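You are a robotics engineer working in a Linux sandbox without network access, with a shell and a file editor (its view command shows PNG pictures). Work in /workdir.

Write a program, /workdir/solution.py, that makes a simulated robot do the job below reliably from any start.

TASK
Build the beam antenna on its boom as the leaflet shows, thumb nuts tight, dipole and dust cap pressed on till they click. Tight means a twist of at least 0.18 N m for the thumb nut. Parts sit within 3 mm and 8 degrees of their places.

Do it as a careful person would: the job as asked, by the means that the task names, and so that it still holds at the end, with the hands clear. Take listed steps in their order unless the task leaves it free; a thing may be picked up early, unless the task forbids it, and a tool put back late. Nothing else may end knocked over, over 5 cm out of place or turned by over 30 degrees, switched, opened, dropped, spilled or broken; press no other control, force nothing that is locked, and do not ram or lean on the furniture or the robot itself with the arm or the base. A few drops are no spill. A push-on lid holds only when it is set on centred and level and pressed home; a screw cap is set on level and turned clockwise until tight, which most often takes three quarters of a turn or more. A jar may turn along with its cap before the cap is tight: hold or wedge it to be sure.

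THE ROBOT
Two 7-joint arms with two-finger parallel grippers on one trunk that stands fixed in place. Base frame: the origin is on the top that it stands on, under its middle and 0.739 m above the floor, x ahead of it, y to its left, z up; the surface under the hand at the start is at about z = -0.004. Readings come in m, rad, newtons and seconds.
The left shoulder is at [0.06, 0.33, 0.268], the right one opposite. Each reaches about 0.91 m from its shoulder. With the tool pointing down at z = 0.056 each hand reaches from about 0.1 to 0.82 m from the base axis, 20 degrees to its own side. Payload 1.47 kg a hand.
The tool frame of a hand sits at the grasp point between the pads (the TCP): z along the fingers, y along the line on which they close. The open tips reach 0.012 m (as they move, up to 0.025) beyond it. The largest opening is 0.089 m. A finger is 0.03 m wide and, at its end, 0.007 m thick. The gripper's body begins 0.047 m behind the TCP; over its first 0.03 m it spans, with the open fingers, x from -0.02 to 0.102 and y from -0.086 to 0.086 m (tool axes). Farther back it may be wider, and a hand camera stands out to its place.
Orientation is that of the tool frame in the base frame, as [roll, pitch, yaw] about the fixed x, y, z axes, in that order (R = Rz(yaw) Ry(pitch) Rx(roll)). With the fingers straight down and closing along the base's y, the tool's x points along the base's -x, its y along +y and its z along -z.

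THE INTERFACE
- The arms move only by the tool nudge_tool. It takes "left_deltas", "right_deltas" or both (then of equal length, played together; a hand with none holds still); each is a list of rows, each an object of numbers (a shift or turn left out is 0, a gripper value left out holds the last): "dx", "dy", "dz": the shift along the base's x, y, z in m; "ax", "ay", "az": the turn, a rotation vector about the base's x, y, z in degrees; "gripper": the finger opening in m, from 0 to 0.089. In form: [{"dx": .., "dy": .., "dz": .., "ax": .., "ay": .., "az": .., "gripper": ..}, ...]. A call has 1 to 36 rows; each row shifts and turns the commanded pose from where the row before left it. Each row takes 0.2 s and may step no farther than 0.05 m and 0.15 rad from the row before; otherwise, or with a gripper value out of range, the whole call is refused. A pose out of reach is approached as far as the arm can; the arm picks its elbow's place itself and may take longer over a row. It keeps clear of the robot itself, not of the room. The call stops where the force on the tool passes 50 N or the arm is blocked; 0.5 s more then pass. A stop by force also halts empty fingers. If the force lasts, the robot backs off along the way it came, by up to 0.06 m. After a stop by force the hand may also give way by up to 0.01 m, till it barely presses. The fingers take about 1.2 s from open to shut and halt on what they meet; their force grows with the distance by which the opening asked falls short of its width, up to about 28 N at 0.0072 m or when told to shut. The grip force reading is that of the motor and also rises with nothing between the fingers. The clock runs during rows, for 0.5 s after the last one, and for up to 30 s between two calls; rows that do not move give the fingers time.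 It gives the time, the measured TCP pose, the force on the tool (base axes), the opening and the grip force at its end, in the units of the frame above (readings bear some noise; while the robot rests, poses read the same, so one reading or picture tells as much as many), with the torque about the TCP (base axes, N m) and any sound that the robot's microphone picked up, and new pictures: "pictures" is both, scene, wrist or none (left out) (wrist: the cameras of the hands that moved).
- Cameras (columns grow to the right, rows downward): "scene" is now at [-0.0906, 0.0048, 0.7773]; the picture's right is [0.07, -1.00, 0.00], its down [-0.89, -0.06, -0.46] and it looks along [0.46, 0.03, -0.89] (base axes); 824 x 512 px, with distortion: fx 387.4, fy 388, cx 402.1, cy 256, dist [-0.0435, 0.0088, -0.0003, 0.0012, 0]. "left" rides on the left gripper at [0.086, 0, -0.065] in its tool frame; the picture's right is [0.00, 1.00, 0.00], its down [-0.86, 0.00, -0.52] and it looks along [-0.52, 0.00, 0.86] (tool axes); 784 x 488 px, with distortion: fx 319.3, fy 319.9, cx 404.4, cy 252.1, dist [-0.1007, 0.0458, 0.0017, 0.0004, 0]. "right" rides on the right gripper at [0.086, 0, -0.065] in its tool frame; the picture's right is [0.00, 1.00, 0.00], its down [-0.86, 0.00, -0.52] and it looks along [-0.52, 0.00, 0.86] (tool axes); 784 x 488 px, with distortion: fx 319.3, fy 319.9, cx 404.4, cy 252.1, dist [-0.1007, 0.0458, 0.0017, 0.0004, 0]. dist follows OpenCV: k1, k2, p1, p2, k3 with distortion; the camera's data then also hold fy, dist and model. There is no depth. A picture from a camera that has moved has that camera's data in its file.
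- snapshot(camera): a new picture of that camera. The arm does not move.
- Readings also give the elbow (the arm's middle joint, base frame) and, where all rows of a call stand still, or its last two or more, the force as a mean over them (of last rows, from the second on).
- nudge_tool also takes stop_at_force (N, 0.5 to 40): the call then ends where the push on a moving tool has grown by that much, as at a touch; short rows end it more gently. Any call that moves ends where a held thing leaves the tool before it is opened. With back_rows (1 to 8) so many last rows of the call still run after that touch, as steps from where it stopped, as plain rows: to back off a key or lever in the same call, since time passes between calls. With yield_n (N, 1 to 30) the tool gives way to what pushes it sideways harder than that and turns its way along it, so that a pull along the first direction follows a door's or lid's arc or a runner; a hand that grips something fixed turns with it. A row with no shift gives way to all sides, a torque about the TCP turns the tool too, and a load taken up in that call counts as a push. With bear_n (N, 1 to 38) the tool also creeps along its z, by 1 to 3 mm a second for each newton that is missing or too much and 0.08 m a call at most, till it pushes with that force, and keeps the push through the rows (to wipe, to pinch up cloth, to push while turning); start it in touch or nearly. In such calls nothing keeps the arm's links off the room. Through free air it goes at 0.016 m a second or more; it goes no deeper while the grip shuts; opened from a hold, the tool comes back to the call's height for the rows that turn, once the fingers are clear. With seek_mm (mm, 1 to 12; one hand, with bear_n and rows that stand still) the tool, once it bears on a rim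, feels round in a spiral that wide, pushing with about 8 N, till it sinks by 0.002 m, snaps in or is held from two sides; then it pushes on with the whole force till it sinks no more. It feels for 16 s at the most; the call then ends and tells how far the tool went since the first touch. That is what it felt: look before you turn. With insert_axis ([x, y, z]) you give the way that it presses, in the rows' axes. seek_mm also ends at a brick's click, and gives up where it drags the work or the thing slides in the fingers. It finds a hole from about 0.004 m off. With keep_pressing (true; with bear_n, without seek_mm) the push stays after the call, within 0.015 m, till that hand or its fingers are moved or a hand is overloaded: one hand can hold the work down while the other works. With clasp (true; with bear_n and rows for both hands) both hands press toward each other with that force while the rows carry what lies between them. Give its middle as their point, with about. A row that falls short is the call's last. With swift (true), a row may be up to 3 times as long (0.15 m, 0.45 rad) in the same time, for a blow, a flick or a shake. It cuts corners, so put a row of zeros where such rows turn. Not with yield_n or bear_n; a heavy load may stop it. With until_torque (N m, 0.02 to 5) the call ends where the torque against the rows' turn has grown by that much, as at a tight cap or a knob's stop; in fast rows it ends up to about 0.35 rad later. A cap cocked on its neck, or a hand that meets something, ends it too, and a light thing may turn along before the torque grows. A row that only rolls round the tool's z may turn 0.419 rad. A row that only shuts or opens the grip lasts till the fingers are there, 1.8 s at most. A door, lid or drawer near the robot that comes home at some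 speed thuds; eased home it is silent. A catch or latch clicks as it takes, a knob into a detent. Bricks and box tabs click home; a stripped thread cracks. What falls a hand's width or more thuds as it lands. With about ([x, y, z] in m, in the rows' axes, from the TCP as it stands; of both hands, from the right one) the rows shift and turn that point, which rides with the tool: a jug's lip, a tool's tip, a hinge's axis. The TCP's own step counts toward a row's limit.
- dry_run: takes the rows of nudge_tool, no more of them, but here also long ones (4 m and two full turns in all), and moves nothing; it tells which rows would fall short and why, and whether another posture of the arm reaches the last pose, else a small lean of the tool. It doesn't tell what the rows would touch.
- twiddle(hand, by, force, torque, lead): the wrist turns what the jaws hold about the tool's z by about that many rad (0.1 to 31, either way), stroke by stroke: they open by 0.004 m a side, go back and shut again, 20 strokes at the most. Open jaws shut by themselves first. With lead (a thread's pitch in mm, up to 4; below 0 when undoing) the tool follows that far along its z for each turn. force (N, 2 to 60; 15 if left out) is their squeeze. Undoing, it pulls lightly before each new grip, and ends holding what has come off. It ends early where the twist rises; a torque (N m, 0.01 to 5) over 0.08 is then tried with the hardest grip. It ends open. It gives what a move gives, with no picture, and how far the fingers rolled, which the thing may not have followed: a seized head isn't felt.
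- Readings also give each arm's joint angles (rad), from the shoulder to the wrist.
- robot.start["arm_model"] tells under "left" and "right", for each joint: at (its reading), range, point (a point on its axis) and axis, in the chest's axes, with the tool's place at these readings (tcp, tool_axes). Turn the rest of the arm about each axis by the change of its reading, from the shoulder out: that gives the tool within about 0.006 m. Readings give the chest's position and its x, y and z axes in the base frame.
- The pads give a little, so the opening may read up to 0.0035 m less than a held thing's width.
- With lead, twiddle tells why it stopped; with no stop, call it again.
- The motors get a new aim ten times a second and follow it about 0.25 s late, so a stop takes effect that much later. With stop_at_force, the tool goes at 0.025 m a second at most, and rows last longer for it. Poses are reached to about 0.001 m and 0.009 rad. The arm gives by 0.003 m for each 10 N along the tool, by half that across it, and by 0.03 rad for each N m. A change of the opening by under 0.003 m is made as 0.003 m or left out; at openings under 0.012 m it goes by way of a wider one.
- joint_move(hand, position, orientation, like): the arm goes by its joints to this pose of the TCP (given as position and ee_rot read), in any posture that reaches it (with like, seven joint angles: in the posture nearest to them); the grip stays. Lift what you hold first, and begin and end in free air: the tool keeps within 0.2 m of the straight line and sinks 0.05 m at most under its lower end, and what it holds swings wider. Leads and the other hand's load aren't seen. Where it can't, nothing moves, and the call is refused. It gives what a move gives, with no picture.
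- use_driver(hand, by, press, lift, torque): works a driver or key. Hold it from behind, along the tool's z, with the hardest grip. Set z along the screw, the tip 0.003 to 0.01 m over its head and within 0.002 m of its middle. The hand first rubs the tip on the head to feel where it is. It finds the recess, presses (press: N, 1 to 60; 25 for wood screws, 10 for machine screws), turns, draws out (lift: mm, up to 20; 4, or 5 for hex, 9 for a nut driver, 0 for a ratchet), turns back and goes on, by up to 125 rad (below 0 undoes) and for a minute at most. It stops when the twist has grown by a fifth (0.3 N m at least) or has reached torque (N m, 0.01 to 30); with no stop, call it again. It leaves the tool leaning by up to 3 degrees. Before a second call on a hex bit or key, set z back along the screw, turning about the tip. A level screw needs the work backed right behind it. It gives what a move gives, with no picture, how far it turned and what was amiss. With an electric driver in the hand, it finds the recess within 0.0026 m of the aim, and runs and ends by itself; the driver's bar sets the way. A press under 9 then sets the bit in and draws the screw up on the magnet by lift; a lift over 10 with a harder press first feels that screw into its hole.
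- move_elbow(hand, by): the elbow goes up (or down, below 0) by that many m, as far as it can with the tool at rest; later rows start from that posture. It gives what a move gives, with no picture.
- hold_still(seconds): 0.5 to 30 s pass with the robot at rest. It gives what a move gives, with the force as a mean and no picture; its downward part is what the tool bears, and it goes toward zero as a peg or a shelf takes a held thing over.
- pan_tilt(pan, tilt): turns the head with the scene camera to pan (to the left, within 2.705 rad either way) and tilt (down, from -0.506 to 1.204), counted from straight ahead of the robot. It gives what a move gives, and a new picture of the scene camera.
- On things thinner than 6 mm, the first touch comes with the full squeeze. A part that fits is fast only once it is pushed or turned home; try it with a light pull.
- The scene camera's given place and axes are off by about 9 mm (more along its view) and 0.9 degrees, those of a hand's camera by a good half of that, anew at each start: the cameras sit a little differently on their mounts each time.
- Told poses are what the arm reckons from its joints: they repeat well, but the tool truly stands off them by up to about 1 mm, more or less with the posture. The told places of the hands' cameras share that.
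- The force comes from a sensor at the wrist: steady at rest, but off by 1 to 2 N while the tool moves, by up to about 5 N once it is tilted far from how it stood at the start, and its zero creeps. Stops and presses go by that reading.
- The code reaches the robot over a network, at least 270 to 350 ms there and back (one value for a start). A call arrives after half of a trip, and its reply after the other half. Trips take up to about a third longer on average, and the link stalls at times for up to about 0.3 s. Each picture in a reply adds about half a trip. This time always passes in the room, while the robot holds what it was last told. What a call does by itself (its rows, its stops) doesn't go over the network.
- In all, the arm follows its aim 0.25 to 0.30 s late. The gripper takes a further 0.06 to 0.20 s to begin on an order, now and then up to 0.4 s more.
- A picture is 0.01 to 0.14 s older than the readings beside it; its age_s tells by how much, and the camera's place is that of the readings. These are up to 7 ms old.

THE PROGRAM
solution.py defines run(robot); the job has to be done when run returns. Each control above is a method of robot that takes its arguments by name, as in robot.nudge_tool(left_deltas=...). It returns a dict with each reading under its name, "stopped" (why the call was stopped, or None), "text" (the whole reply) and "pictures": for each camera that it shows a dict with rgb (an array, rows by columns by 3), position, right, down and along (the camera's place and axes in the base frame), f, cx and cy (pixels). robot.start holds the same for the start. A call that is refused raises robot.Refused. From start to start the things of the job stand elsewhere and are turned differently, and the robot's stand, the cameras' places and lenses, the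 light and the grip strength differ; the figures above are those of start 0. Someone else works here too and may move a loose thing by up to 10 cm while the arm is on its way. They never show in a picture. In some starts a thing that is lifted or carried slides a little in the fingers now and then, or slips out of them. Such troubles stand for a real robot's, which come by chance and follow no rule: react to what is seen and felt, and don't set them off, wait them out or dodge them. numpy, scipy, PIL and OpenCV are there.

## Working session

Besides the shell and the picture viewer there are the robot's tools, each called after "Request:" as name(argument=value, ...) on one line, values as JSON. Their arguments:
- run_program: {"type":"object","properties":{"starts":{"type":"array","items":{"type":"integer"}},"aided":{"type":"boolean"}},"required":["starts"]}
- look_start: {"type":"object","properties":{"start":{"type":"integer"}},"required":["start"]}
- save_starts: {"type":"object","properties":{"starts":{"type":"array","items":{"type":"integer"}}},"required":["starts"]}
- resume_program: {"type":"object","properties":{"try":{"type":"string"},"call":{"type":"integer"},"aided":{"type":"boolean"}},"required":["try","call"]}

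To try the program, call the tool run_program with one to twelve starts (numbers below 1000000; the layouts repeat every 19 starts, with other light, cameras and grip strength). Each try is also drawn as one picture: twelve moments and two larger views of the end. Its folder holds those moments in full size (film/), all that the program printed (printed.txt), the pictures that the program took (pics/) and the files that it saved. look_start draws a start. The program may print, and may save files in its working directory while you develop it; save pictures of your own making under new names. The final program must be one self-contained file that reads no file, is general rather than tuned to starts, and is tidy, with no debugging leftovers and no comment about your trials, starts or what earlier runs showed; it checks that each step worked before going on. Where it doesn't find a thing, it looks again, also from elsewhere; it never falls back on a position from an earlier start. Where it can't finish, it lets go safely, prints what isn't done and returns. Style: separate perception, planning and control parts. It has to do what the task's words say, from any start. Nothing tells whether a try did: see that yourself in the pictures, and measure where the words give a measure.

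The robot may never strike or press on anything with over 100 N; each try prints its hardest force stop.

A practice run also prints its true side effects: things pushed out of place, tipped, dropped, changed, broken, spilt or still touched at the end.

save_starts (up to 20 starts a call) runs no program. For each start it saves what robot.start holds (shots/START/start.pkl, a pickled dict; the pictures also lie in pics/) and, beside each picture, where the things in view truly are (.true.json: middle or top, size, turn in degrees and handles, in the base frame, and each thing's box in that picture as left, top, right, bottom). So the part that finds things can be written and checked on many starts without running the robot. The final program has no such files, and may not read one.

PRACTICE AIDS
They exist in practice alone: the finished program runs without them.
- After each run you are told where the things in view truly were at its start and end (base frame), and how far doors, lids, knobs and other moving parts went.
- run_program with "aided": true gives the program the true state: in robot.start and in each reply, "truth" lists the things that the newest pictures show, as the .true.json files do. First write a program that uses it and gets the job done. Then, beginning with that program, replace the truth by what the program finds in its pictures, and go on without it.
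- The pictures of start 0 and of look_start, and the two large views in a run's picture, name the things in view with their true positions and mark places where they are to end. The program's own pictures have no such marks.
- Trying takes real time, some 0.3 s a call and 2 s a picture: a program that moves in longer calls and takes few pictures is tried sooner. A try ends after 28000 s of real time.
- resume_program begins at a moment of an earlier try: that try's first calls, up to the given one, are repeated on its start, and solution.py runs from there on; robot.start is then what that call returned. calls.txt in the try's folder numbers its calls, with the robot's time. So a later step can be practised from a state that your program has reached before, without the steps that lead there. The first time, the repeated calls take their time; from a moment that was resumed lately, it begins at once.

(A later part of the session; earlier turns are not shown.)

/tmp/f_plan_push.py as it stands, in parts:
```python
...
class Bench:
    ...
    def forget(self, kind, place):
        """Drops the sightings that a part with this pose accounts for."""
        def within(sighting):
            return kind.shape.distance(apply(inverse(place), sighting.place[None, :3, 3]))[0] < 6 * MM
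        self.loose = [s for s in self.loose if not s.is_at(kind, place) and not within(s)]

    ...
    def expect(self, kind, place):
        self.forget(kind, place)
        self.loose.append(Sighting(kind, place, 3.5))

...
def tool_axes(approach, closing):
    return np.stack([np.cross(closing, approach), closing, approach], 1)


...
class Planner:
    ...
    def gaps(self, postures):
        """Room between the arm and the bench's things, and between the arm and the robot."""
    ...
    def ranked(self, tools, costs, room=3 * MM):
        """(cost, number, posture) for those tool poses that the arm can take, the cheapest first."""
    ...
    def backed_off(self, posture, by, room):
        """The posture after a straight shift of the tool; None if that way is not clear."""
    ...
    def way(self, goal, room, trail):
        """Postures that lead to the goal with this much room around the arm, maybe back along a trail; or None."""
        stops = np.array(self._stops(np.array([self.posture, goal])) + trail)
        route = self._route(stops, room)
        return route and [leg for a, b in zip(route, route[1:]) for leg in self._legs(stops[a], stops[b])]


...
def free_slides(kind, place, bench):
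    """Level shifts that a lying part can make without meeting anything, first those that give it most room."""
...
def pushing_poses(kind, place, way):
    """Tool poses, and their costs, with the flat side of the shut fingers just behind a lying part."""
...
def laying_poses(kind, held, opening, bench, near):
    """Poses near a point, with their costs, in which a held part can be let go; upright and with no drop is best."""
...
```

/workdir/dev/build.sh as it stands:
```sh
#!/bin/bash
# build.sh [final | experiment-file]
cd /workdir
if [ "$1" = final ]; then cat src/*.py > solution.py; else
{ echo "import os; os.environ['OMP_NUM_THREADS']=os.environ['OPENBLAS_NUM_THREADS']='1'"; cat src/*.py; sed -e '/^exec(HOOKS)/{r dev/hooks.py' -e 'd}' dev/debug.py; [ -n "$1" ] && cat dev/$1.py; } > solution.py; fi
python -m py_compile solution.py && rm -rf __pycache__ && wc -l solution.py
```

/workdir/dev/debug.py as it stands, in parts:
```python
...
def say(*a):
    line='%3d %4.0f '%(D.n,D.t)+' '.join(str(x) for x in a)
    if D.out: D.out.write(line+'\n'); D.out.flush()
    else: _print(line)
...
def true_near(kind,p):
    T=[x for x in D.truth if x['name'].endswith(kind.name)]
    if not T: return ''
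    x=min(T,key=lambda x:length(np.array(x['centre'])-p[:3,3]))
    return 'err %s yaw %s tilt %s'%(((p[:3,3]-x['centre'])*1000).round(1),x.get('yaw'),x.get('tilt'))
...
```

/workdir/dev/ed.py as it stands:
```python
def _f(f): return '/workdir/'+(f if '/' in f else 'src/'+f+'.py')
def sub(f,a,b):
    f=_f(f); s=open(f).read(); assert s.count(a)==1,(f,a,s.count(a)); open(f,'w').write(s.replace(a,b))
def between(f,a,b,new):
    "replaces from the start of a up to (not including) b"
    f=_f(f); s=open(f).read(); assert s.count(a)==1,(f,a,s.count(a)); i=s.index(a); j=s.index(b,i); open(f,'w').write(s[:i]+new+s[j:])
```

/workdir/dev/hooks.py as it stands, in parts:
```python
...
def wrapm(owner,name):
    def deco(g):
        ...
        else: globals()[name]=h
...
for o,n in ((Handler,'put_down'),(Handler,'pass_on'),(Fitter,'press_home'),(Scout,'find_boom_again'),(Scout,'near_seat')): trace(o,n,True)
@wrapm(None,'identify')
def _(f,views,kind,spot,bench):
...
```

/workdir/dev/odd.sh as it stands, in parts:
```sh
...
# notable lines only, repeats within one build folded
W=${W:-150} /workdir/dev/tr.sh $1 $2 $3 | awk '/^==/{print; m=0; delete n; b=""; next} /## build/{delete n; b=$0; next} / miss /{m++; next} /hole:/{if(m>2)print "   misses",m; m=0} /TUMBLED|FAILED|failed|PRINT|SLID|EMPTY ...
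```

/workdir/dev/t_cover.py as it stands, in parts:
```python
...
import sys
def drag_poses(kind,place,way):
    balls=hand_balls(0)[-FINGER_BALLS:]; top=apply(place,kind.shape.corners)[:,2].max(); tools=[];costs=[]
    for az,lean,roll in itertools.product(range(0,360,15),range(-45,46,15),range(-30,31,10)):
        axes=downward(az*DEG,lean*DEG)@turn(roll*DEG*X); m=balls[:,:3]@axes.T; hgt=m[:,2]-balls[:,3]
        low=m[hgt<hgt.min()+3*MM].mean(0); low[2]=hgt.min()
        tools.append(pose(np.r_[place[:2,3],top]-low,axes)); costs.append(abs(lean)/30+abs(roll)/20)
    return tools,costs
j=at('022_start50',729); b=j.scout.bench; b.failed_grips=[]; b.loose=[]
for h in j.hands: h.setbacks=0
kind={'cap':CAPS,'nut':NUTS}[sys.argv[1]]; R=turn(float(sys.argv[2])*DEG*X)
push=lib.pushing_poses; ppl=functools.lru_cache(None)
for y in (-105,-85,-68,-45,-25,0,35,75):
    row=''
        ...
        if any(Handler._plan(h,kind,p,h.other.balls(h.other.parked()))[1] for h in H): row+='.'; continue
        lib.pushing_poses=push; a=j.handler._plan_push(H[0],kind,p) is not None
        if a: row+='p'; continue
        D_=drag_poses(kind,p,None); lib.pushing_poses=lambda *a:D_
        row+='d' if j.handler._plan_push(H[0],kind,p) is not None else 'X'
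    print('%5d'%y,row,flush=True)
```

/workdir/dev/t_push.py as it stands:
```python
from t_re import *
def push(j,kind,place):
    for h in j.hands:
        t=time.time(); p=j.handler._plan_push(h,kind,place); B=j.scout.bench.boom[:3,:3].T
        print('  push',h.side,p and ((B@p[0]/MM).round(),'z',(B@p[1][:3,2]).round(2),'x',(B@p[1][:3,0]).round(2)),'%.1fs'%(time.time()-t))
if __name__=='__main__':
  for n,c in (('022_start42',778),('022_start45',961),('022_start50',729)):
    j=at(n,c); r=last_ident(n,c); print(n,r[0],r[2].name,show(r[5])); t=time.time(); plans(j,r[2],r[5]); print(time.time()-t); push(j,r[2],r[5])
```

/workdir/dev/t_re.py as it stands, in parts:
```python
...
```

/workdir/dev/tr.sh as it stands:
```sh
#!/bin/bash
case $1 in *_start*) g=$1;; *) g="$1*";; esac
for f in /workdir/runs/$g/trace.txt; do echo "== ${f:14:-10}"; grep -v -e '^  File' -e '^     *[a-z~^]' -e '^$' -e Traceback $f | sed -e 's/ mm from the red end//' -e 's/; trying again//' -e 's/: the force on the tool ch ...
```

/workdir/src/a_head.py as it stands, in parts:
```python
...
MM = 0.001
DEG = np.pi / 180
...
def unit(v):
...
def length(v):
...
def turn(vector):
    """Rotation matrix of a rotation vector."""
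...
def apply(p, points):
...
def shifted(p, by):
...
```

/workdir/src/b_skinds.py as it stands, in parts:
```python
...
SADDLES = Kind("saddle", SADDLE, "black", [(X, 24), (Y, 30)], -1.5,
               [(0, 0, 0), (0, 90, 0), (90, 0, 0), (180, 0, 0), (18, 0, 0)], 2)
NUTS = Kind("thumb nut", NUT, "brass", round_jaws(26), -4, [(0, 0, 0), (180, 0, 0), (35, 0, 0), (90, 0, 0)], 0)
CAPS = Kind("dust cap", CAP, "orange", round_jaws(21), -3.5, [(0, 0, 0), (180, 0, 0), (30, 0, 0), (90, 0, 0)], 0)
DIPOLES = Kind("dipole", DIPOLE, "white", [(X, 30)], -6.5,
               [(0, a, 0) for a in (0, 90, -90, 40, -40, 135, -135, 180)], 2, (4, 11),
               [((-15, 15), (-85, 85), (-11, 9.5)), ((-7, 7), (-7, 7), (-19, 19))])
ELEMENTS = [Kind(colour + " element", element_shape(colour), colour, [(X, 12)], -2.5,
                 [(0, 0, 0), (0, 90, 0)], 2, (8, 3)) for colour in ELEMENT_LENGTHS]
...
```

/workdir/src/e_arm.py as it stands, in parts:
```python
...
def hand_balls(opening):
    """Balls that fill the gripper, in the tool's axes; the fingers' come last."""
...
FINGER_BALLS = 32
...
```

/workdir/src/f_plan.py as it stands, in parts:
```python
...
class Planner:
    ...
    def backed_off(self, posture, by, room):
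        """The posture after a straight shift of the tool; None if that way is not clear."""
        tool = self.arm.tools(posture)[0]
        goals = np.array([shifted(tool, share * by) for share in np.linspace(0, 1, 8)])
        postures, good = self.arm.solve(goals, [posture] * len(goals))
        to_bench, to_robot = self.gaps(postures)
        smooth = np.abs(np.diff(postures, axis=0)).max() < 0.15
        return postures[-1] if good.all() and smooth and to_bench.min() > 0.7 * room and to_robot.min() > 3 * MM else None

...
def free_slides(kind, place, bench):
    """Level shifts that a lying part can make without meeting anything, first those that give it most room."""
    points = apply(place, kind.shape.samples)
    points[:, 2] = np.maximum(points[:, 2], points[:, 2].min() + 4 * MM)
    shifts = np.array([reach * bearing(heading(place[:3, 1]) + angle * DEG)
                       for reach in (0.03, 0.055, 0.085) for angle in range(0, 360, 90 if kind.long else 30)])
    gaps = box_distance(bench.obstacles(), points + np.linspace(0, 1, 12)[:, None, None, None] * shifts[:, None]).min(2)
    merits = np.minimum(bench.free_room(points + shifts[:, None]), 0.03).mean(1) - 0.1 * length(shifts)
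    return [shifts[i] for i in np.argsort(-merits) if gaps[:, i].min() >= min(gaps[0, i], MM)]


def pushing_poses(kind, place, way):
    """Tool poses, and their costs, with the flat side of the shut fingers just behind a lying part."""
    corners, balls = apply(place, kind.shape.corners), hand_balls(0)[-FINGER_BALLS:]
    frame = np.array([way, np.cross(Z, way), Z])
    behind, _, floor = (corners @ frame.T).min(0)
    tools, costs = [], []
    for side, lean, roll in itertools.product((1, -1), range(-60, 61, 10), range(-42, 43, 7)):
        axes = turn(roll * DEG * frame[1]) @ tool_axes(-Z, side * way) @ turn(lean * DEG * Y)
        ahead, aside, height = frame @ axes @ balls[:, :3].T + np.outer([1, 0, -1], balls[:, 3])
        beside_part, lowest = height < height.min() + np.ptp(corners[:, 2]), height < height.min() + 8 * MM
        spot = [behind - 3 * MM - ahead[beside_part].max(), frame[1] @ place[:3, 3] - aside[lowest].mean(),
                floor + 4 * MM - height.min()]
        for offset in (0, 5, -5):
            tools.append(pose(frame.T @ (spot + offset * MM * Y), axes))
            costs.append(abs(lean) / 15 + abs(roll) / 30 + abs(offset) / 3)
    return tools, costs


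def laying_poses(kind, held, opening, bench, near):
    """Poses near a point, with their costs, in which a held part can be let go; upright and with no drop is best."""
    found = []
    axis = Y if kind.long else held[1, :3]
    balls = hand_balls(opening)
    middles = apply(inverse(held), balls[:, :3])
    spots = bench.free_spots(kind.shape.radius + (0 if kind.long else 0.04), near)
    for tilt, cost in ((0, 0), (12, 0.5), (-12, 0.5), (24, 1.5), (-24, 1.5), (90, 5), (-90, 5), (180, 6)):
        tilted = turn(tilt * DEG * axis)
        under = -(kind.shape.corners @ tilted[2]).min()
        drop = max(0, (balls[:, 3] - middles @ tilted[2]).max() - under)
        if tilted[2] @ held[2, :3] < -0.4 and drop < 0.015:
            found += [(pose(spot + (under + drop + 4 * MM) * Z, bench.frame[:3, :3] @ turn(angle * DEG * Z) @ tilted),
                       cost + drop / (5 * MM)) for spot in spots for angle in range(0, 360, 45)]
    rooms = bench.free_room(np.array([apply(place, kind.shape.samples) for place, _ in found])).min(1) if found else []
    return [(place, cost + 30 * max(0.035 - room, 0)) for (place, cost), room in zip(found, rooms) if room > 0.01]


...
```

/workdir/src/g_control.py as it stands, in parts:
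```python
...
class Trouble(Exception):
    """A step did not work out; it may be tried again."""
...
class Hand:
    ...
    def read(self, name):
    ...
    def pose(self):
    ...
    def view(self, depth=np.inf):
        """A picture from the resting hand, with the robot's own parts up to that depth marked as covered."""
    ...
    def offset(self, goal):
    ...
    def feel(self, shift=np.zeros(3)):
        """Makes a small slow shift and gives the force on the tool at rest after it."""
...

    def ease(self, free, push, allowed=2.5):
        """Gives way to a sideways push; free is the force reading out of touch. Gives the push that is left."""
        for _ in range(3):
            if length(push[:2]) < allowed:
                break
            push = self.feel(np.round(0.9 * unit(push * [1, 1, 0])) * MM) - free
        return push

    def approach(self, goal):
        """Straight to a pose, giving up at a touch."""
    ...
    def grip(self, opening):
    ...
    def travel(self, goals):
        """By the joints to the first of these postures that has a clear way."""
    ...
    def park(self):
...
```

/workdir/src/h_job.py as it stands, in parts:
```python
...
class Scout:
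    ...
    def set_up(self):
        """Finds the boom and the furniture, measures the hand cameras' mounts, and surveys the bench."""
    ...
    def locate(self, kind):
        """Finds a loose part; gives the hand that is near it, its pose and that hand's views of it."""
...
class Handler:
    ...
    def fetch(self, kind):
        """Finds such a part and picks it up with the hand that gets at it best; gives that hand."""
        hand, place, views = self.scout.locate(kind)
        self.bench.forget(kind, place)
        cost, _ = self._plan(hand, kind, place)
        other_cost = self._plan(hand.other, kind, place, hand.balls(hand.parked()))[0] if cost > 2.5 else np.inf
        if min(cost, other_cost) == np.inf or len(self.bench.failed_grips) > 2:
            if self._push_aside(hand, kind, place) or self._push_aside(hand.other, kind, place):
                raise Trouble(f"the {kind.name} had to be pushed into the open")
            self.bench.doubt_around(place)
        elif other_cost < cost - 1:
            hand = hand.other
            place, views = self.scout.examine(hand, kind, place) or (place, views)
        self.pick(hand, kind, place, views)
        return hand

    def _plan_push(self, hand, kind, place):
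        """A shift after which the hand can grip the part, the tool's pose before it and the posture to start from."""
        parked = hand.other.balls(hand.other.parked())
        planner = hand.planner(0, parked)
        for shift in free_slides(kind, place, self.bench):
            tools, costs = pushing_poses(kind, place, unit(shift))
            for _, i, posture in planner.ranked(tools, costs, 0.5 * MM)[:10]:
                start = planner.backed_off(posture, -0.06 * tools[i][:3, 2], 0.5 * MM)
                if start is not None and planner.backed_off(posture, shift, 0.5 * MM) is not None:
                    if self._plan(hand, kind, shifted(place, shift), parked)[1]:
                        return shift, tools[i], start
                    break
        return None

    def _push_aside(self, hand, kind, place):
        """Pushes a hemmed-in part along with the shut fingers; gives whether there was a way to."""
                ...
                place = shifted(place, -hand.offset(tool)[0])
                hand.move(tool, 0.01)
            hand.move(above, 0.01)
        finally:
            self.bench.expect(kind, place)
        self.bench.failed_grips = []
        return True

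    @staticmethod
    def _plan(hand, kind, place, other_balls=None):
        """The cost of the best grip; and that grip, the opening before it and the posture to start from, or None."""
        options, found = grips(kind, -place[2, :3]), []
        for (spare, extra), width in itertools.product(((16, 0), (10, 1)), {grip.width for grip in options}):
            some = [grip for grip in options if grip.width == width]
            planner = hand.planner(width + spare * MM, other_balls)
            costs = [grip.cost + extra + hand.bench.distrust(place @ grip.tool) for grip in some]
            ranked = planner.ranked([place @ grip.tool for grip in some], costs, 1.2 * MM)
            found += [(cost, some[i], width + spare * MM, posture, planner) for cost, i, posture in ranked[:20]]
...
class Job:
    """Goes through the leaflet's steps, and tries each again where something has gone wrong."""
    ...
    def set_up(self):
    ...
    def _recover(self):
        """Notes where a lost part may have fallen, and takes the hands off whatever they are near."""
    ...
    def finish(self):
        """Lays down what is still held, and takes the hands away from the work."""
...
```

```bash
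cd /workdir/dev && cat > /tmp/e5.py <<'EOF'
import sys; sys.path.insert(0,'/workdir/dev')
from ed import *
between('f_plan','def pushing_poses(','def laying_poses(','''def shoving_poses(kind, place, way, on_top):
    """Tool poses, and their costs, with the shut fingers just behind a lying part, or else on top of it."""
    frame = np.array([way, np.cross(Z, way), Z])
    corners, middle = apply(place, kind.shape.corners) @ frame.T, frame @ place[:3, 3]
    low, high = corners.min(0), corners.max(0)
    balls = hand_balls(0)[-FINGER_BALLS:]
    tools, costs = [], []
    for spin, lean, roll in itertools.product(range(0, 360, 30 if on_top else 180), range(-70, 71, 10), range(-42, 43, 7)):
        axes = turn(spin * DEG * Z) @ turn(roll * DEG * Y) @ tool_axes(-Z, X) @ turn(lean * DEG * Y)
        middles = balls[:, :3] @ axes.T
        heights = middles[:, 2] - balls[:, 3]
        x, y, _ = middle - middles[heights < heights.min() + (3 if on_top else 8) * MM].mean(0)
        if on_top:
            spots = [(x, y, high[2] - heights.min())]
        else:
            front = (middles[:, 0] + balls[:, 3])[heights < heights.min() + high[2] - low[2]].max()
            spots = [(low[0] - 3 * MM - front, y + aside * MM, low[2] + 4 * MM - heights.min()) for aside in (0, 5, -5)]
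        tools += [pose(frame.T @ spot, frame.T @ axes) for spot in spots]
        costs += [abs(lean) / 15 + abs(roll) / 25 + abs(spot[1] - y) / (3 * MM) for spot in spots]
    return tools, costs


''')
sub('f_plan','for reach in (0.03, 0.055, 0.085) for','for reach in (0.03, 0.055, 0.085, 0.13) for')
sub('f_plan','- 0.1 * length(shifts)','- 0.4 * length(shifts)')
sub('f_plan','np.linspace(0, 1, 12)[:, None, None, None] * shifts','np.linspace(0, 1, 15)[:, None, None, None] * shifts')
sub('f_plan','for share in np.linspace(0, 1, 8)])\n        postures, good','for share in np.linspace(0, 1, max(8, int(length(by) / 0.007)))])\n        postures, good')
sub('h_job','''            if self._push_aside(hand, kind, place) or self._push_aside(hand.other, kind, place):
                raise Trouble(f"the {kind.name} had to be pushed into the open")
''','''            if any(self._shove(one, kind, place, on_top) for on_top in (False, True) for one in (hand, hand.other)):
                raise Trouble(f"the {kind.name} had to be slid into the open")
''')
between('h_job','    def _plan_push(','    @staticmethod\n    def _plan(','''    def _plan_shove(self, hand, kind, place, on_top):
        """A shift after which the hand can grip the part, the tool's pose before it and the posture to start from."""
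        parked, room = hand.other.balls(hand.other.parked()), 0.5 * MM
        planner = hand.planner(0, parked)
        for shift in free_slides(kind, place, self.bench):
            if self._plan(hand, kind, shifted(place, shift), parked)[1] is None:
                continue
            tools, costs = shoving_poses(kind, place, unit(shift), on_top)
            for _, i, posture in planner.ranked(tools, costs, room)[:40]:
                back = -0.06 * tools[i][:3, 2]
                start, end = planner.backed_off(posture, back, room), planner.backed_off(posture, shift, room)
                if start is not None and end is not None and planner.backed_off(end, back, room) is not None:
                    return shift, tools[i], start
        return None

    def _shove(self, hand, kind, place, on_top):
        """Slides a hemmed-in part along with the shut fingers, from behind or by its top; gives whether there is a way."""
        plan = self._plan_shove(hand, kind, place, on_top)
        if plan is None:
            return False
        shift, tool, start = plan
        self.bench.expect(kind, place)
        hand.other.park()
        hand.grip(0)
        hand.travel([start])
        hand.approach(tool)
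        if on_top:
            hand.touch_down(6 * MM)
        hand.shift(shift, 4 * MM, stop_at_force=5)
        self.bench.forget(kind, place)
        self.bench.expect(kind, shifted(place, -hand.offset(tool)[0]))
        self.bench.failed_grips = []
        hand.shift(-0.06 * tool[:3, 2], 5 * MM, stop_at_force=8)
        return True

''')
sub('g_control','''    def ease(self''','''    def touch_down(self, depth):
        """Sinks by at most this depth, until the tool bears lightly."""
        free = self.feel()
        for _ in range(round(depth / MM)):
            if (self.feel(-MM * Z) - free)[2] > 3:
                return

    def ease(self''')
EOF
python /tmp/e5.py; python - <<'EOF'
import re
s=open('t_cover.py').read()
s=s[:s.index('def drag_poses')]+s[s.index("j=at("):]
s=s.replace("push=lib.pushing_poses; ppl=functools.lru_cache(None)\n","").replace("lib.pushing_poses=push; a=j.handler._plan_push(H[0],kind,p)","a=j.handler._plan_shove(H[0],kind,p,False)").replace("        D_=drag_poses(kind,p,None); lib.pushing_poses=lambda *a:D_\n","").replace("_plan_push(H[0],kind,p)","_plan_shove(H[0],kind,p,True)")
open('t_cover.py','w').write(s)
s=open('t_push.py').read().replace("for h in j.hands:","for h,o in itertools.product(j.hands,(False,True)):").replace("_plan_push(h,kind,place)","_plan_shove(h,kind,place,o)").replace("h.side,p","h.side,o,p")
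open('t_push.py','w').write(s)
EOF
python t_push.py
```

```text
022_start42 778 dipole [322.9 234.5 20.7 | 105.2 90.0 14.4]
   left 9.7 ('grip(w4 lean100 c8.8)', 'slant 10', 'x', array([ 1.  , -0.01,  0.  ]), 0.02, array([ 0.2, -0.2,  0. ,  2.7,  0.3,  0.6, -0.1]))
   right 9.6 ('grip(w4 lean100 c7.9)', 'slant 10', 'x', array([-1.  ,  0.01, -0.  ]), 0.02, array([ 0.7,  1. ,  1. ,  1.3, -0.8,  1.4, -1.5]))
0.4719562530517578
  push left False (array([ -5., -30.,   0.]), 'z', array([ 0., -0., -1.]), 'x', array([ 0.99, -0.17,  0.  ])) 0.4s
  push left True (array([ -5., -30.,   0.]), 'z', array([ 0., -0., -1.]), 'x', array([ 0.94,  0.35, -0.  ])) 1.0s
  push right False (array([ -5., -30.,   0.]), 'z', array([ 0., -0., -1.]), 'x', array([-0.99,  0.17, -0.  ])) 0.5s
  push right True (array([ -5., -30.,   0.]), 'z', array([ 0., -0., -1.]), 'x', array([-0.94, -0.35,  0.  ])) 1.2s
022_start45 961 dust cap [109.9 -262.6 6.9 | 0.0 0.0 172.8]
   left 5.5 ('grip(w21 lean60 c4.3)', 'slant 60', 'x', array([-0.3 , -0.4 ,  0.87]), 0.037000000000000005, array([ 1.2,  0.5,  0. ,  2.2,  1.8,  0.9, -2.6]))
   right 5.9 ('grip(w21 lean60 c4.3)', 'slant 60', 'x', array([-0.3 , -0.4 ,  0.87]), 0.037000000000000005, array([ 2. ,  0.5, -1. ,  2.5,  0.3,  1.5,  2.8]))
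0.4447305202484131
  push left False (array([-27., -48.,  -0.]), 'z', array([-0.01, -0.72, -0.7 ]), 'x', array([-0.93,  0.26, -0.25])) 17.6s
  push left True (array([-74.,  42.,  -0.]), 'z', array([ 0.58, -0.33, -0.74]), 'x', array([-0.49, -0.87, -0.  ])) 1.4s
  push right False (array([-27., -48.,  -0.]), 'z', array([-0.01, -0.72, -0.7 ]), 'x', array([-0.93,  0.26, -0.25])) 15.5s
  push right True (array([-74.,  42.,  -0.]), 'z', array([ 0.58, -0.33, -0.74]), 'x', array([0.49, 0.87, 0.  ])) 1.1s
022_start50 729 dust cap [347.5 -95.3 6.0 | 180.0 0.0 -175.7]
   left inf None
   right inf None
0.42411279678344727
  push left False None 10.1s
  push left True (array([ -1., -85.,   0.]), 'z', array([ 0.  ,  0.24, -0.97]), 'x', array([ 1.  , -0.01,  0.  ])) 0.9s
  push right False None 9.9s
  push right True (array([ -1., -85.,   0.]), 'z', array([ 0.  ,  0.24, -0.97]), 'x', array([-1.  ,  0.01, -0.  ])) 0.8s
```

```bash
cd /workdir/dev && python - <<'EOF'
from ed import *
sub('f_plan','high[2] - heights.min())]','high[2] + 1.5 * MM - heights.min())]')
sub('dev/hooks.py',"@wrapm(None,'identify')","""@wrapm(Handler,'_plan_shove')
def _(f,self,hand,kind,place,on_top):
    r=f(self,hand,kind,place,on_top); say('## shove',hand.side,on_top,r and ((r[0]/MM).round(),r[1][:3,2].round(2))); return r
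@wrapm(None,'identify')""")
EOF
cat > x_shove.py <<'EOF'
def experiment(robot):
    job=Job(robot); job.set_up(); b=job.scout.bench
    for kind,top in ((CAPS,False),(NUTS,False),(SADDLES,False),(CAPS,True),(DIPOLES,False),(ELEMENTS[1],False),(NUTS,False)):
      try:
        hand,place,views=job.scout.locate(kind); b.forget(kind,place)
        if job.handler._shove(hand,kind,place,top):
            hand.grip(.089); hand.view(); say('SHOVED',kind.name,true_near(kind,b.loose[-1].place))
      except Trouble as e: say('TROUBLE',e); job._recover()
    job.finish()
EOF
./build.sh x_shove
```

```text
2468 solution.py
```

Request:
run_program(starts=[26,23], aided=true)

```text
start 26: the program ran to its end; ended at 376 s after 163 calls; force stops 0; side effects: none; picture: runs/026_start26/film.png
truly, at the start (base frame, m): element saddle middle [0.112, -0.059, 0.007], turned -101.0 degrees; red element middle [0.481, 0.357, 0.019], turned -117.0 degrees; element saddle middle [0.41, -0.419, 0.015], turned -163.0 degrees; gold element middle [0.515, 0.425, 0.019], turned -117.0 degrees; element saddle middle [0.258, -0.508, 0.007], turned 138.0 degrees; green element middle [0.464, 0.323, 0.019], turned -117.0 degrees; element saddle middle [0.451, -0.08, 0.007], turned 161.0 degrees; blue element middle [0.498, 0.391, 0.019], turned -117.0 degrees; thumb nut middle [0.061, -0.217, 0.004], turned -20.0 degrees; thumb nut middle [0.426, -0.175, 0.004], turned -57.0 degrees; thumb nut middle [0.425, -0.49, 0.004], turned 62.0 degrees; thumb nut middle [0.266, -0.241, 0.012], turned -119.0 degrees; loop dipole middle [0.444, 0.282, 0.027], turned -117.0 degrees; dust cap middle [0.11, -0.262, 0.004], turned -126.0 degrees; antenna leaflet middle [0.603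, -0.022, 0.129], turned -97.0 degrees; antenna boom middle [0.351, 0.008, 0.045], turned -97.0 degrees
truly, at the end (base frame, m): element saddle middle [0.135, -0.064, 0.007], turned -101.0 degrees; red element middle [0.497, 0.356, 0.019], turned -108.0 degrees; element saddle middle [0.41, -0.419, 0.015], turned -163.0 degrees; gold element middle [0.531, 0.462, 0.001], turned 72.0 degrees; element saddle middle [0.258, -0.508, 0.007], turned 138.0 degrees; green element middle [0.484, 0.321, 0.019], turned -108.0 degrees; element saddle middle [0.451, -0.08, 0.007], turned 161.0 degrees; blue element middle [0.509, 0.392, 0.019], turned -108.0 degrees; thumb nut middle [0.111, -0.17, 0.004], turned -26.0 degrees; thumb nut middle [0.426, -0.175, 0.004], turned -57.0 degrees; thumb nut middle [0.425, -0.49, 0.004], turned 62.0 degrees; thumb nut middle [0.266, -0.241, 0.012], turned -119.0 degrees; loop dipole middle [0.471, 0.277, 0.027], turned -110.0 degrees; dust cap middle [0.127, -0.288, 0.004], turned -141.0 degrees; steward radio middle [0.254, -0.715, 0.075], turned -95.0 degrees; steward radio middle [0.145, -0.701, 0.075], turned -99.0 degrees

start 23: the program ran to its end; ended at 331 s after 169 calls; force stops 0; side effects: none; picture: runs/026_start23/film.png
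truly, at the start (base frame, m): element saddle middle [0.247, -0.347, 0.006], turned 56.0 degrees; red element middle [0.291, 0.347, 0.017], turned -52.0 degrees; element saddle middle [0.579, -0.42, 0.006], turned -136.0 degrees; gold element middle [0.244, 0.406, 0.017], turned -52.0 degrees; element saddle middle [0.492, -0.307, 0.014], turned -161.0 degrees; green element middle [0.314, 0.317, 0.017], turned -52.0 degrees; element saddle middle [0.188, -0.189, 0.006], turned -23.0 degrees; blue element middle [0.267, 0.377, 0.017], turned -52.0 degrees; thumb nut middle [0.216, -0.247, 0.002], turned -173.0 degrees; thumb nut middle [0.29, -0.442, 0.002], turned 136.0 degrees; thumb nut middle [0.386, -0.213, 0.01], turned -104.0 degrees; thumb nut middle [0.221, -0.03, 0.002], turned 99.0 degrees; loop dipole middle [0.322, 0.235, 0.016], turned -24.0 degrees; dust cap middle [0.443, -0.301, 0.011], turned 82.0 degrees; antenna boom middle [0.375, 0.024, 0.043], turned -81.0 degrees; antenna leaflet middle [0.583, 0.081, 0.128], turned -77.0 degrees
truly, at the end (base frame, m):
```

```bash
cd /workdir/dev && W=200 ./tr.sh 026 | grep -v calibrate
```

```text
== 026_start23
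 62 100 identify dust cap [443.2 -301.3 10.7 | 0.0 0.0 -170.6] 0.88 err [ 0.2 -0.3 -0.3] yaw 82.0 tilt 0
 62 100 ## shove right False (array([-5., 30., 0.]), array([ 0., 0., -1.]))
 70 120 SHOVED dust cap err [-0.2 3.8 -0.2] yaw 84.0 tilt 0
 77 131 identify thumb nut [220.5 -29.4 2.6 | 0.0 -0.0 -87.8] 0.87 err [-0.5 0.6 0.6] yaw 99.0 tilt 0
 77 131 ## shove right False (array([-27., 14., 0.]), array([ 0., 0., -1.]))
 85 152 SHOVED thumb nut err [-3.3 2. 0.4] yaw 107.0 tilt 0
 91 164 identify saddle [246.8 -346.9 5.2 | -0.0 0.0 56.1] 0.81 err [-0.2 0.1 -0.8] yaw 56.0 tilt 0
 91 164 ## shove right False (array([30., -2., 0.]), array([-0.47, 0.03, -0.88]))
100 186 SHOVED saddle err [ 6.2 -2.9 -1.5] yaw 61.0 tilt 0
106 194 identify dust cap [439.1 -275.3 10.7 | -0.0 0.0 -172.2] 0.93 err [ 0.1 -0.3 -0.3] yaw 84.0 tilt 0
106 194 ## shove right True (array([-4., 30., 0.]), array([ 0., 0., -1.]))
114 213 > {'stop_at_force': 5} z42.4 F [-0.3, -0.3, 3.8] stopped in row 8 (right hand) TOUCH
118 220 SHOVED dust cap err [ 0.3 1.2 -1.5] yaw 84.0 tilt 0
125 232 identify dipole [322.5 235.0 16.9 | 108.5 90.0 17.5] 0.66 err [ 0.5 -0. 0.9] yaw -24.0 tilt 90
125 232 ## shove left False (array([-30., 1., 0.]), array([ 0., 0., -1.]))
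134 256 SHOVED dipole err [-1.7 2.8 1.6] yaw -142.0 tilt 95
140 267 identify gold element [244.0 406.4 16.6 | 0.0 0.0 -51.8] 0.97 err [-0. 0.4 -0.4] yaw -52.0 tilt 0
140 267 ## shove left False (array([-19., 24., 0.]), array([-0.29, 0.37, -0.88]))
150 291 SHOVED gold element err [-6.6 8.8 1. ] yaw -52.0 tilt 8
158 305 identify thumb nut [197.0 -18.0 2.2 | 0.0 0.0 -169.0] 0.84 err [0. 0. 0.2] yaw 107.0 tilt 0
158 305 ## shove right False (array([-20., 23., 0.]), array([ 0., 0., -1.]))
167 326 SHOVED thumb nut err [-20.3 23.1 0.4] yaw 107.0 tilt 0
169 331 END cpu 31
== 026_start26
 63 106 identify dust cap [110.5 -261.8 4.3 | -0.0 0.0 176.0] 0.90 err [0.5 0.2 0.3] yaw -126.0 tilt 0
 63 106 ## shove right False (array([ 70., -47., 0.]), array([-0.3 , -0.72, -0.62]))
 72 144 SHOVED dust cap err [ 53.7 -21.7 0.8] yaw -141.0 tilt 0
 79 156 identify thumb nut [61.5 -216.3 3.9 | -0.0 -0.0 173.7] 0.88 err [ 0.5 0.7 -0.1] yaw -20.0 tilt 0
 79 156 ## shove right False (array([33., 44., 0.]), array([-0.19, -0.56, -0.81]))
 88 179 SHOVED thumb nut err [2.5 4.8 0.6] yaw -21.0 tilt 0
 96 194 identify saddle [112.1 -59.0 7.2 | 0.0 -0.0 -100.5] 0.83 err [ 0.1 -0. 0.2] yaw -101.0 tilt 0
 96 194 ## shove right False (array([29., -5., 0.]), array([-0.56, 0.1 , -0.82]))
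104 215 SHOVED saddle err [ 7.5 0.1 -0. ] yaw -101.0 tilt 0
111 227 identify dust cap [126.9 -287.2 8.1 | 0.0 -0.0 175.9] 0.78 err [-0.1 0.8 4.1] yaw -141.0 tilt 0
111 227 ## shove right True None
118 270 identify dipole [443.9 281.8 27.4 | -0.0 -0.0 -116.6] 0.81 err [-0.1 -0.2 0.4] yaw -117.0 tilt 0
118 270 ## shove left False (array([ 27., -13., 0.]), array([ 0., 0., -1.]))
127 298 SHOVED dipole err [ 0.9 -8.5 0.5] yaw -110.0 tilt 0
133 308 identify gold element [520.9 428.6 18.7 | 0.0 0.0 -108.4] 0.97 err [-0.1 -0.4 -0.3] yaw -108.0 tilt 0
133 308 ## shove left False (array([ 9., 28., 0.]), array([ 0., 0., -1.]))
141 328 SHOVED gold element err [-0.3 -4.2 17.8] yaw 72.0 tilt 180
150 346 identify thumb nut [90.9 -175.4 3.7 | -0.0 0.0 170.3] 0.90 err [-0.1 0.6 -0.3] yaw -21.0 tilt 0
150 346 ## shove right False (array([28., 10., 0.]), array([-0.63, -0.23, -0.74]))
161 371 SHOVED thumb nut err [8.7 5.1 0.2] yaw -26.0 tilt 0
163 376 END cpu 75
```

```bash
cd /workdir/dev && python - <<'EOF'
from ed import *
sub('f_plan','if gaps[:, i].min() >= min(gaps[0, i], MM)]','if gaps[:, i].min() >= np.clip(gaps[0, i], -2 * MM, MM)]')
EOF
./build.sh
```

```text
2459 solution.py
```

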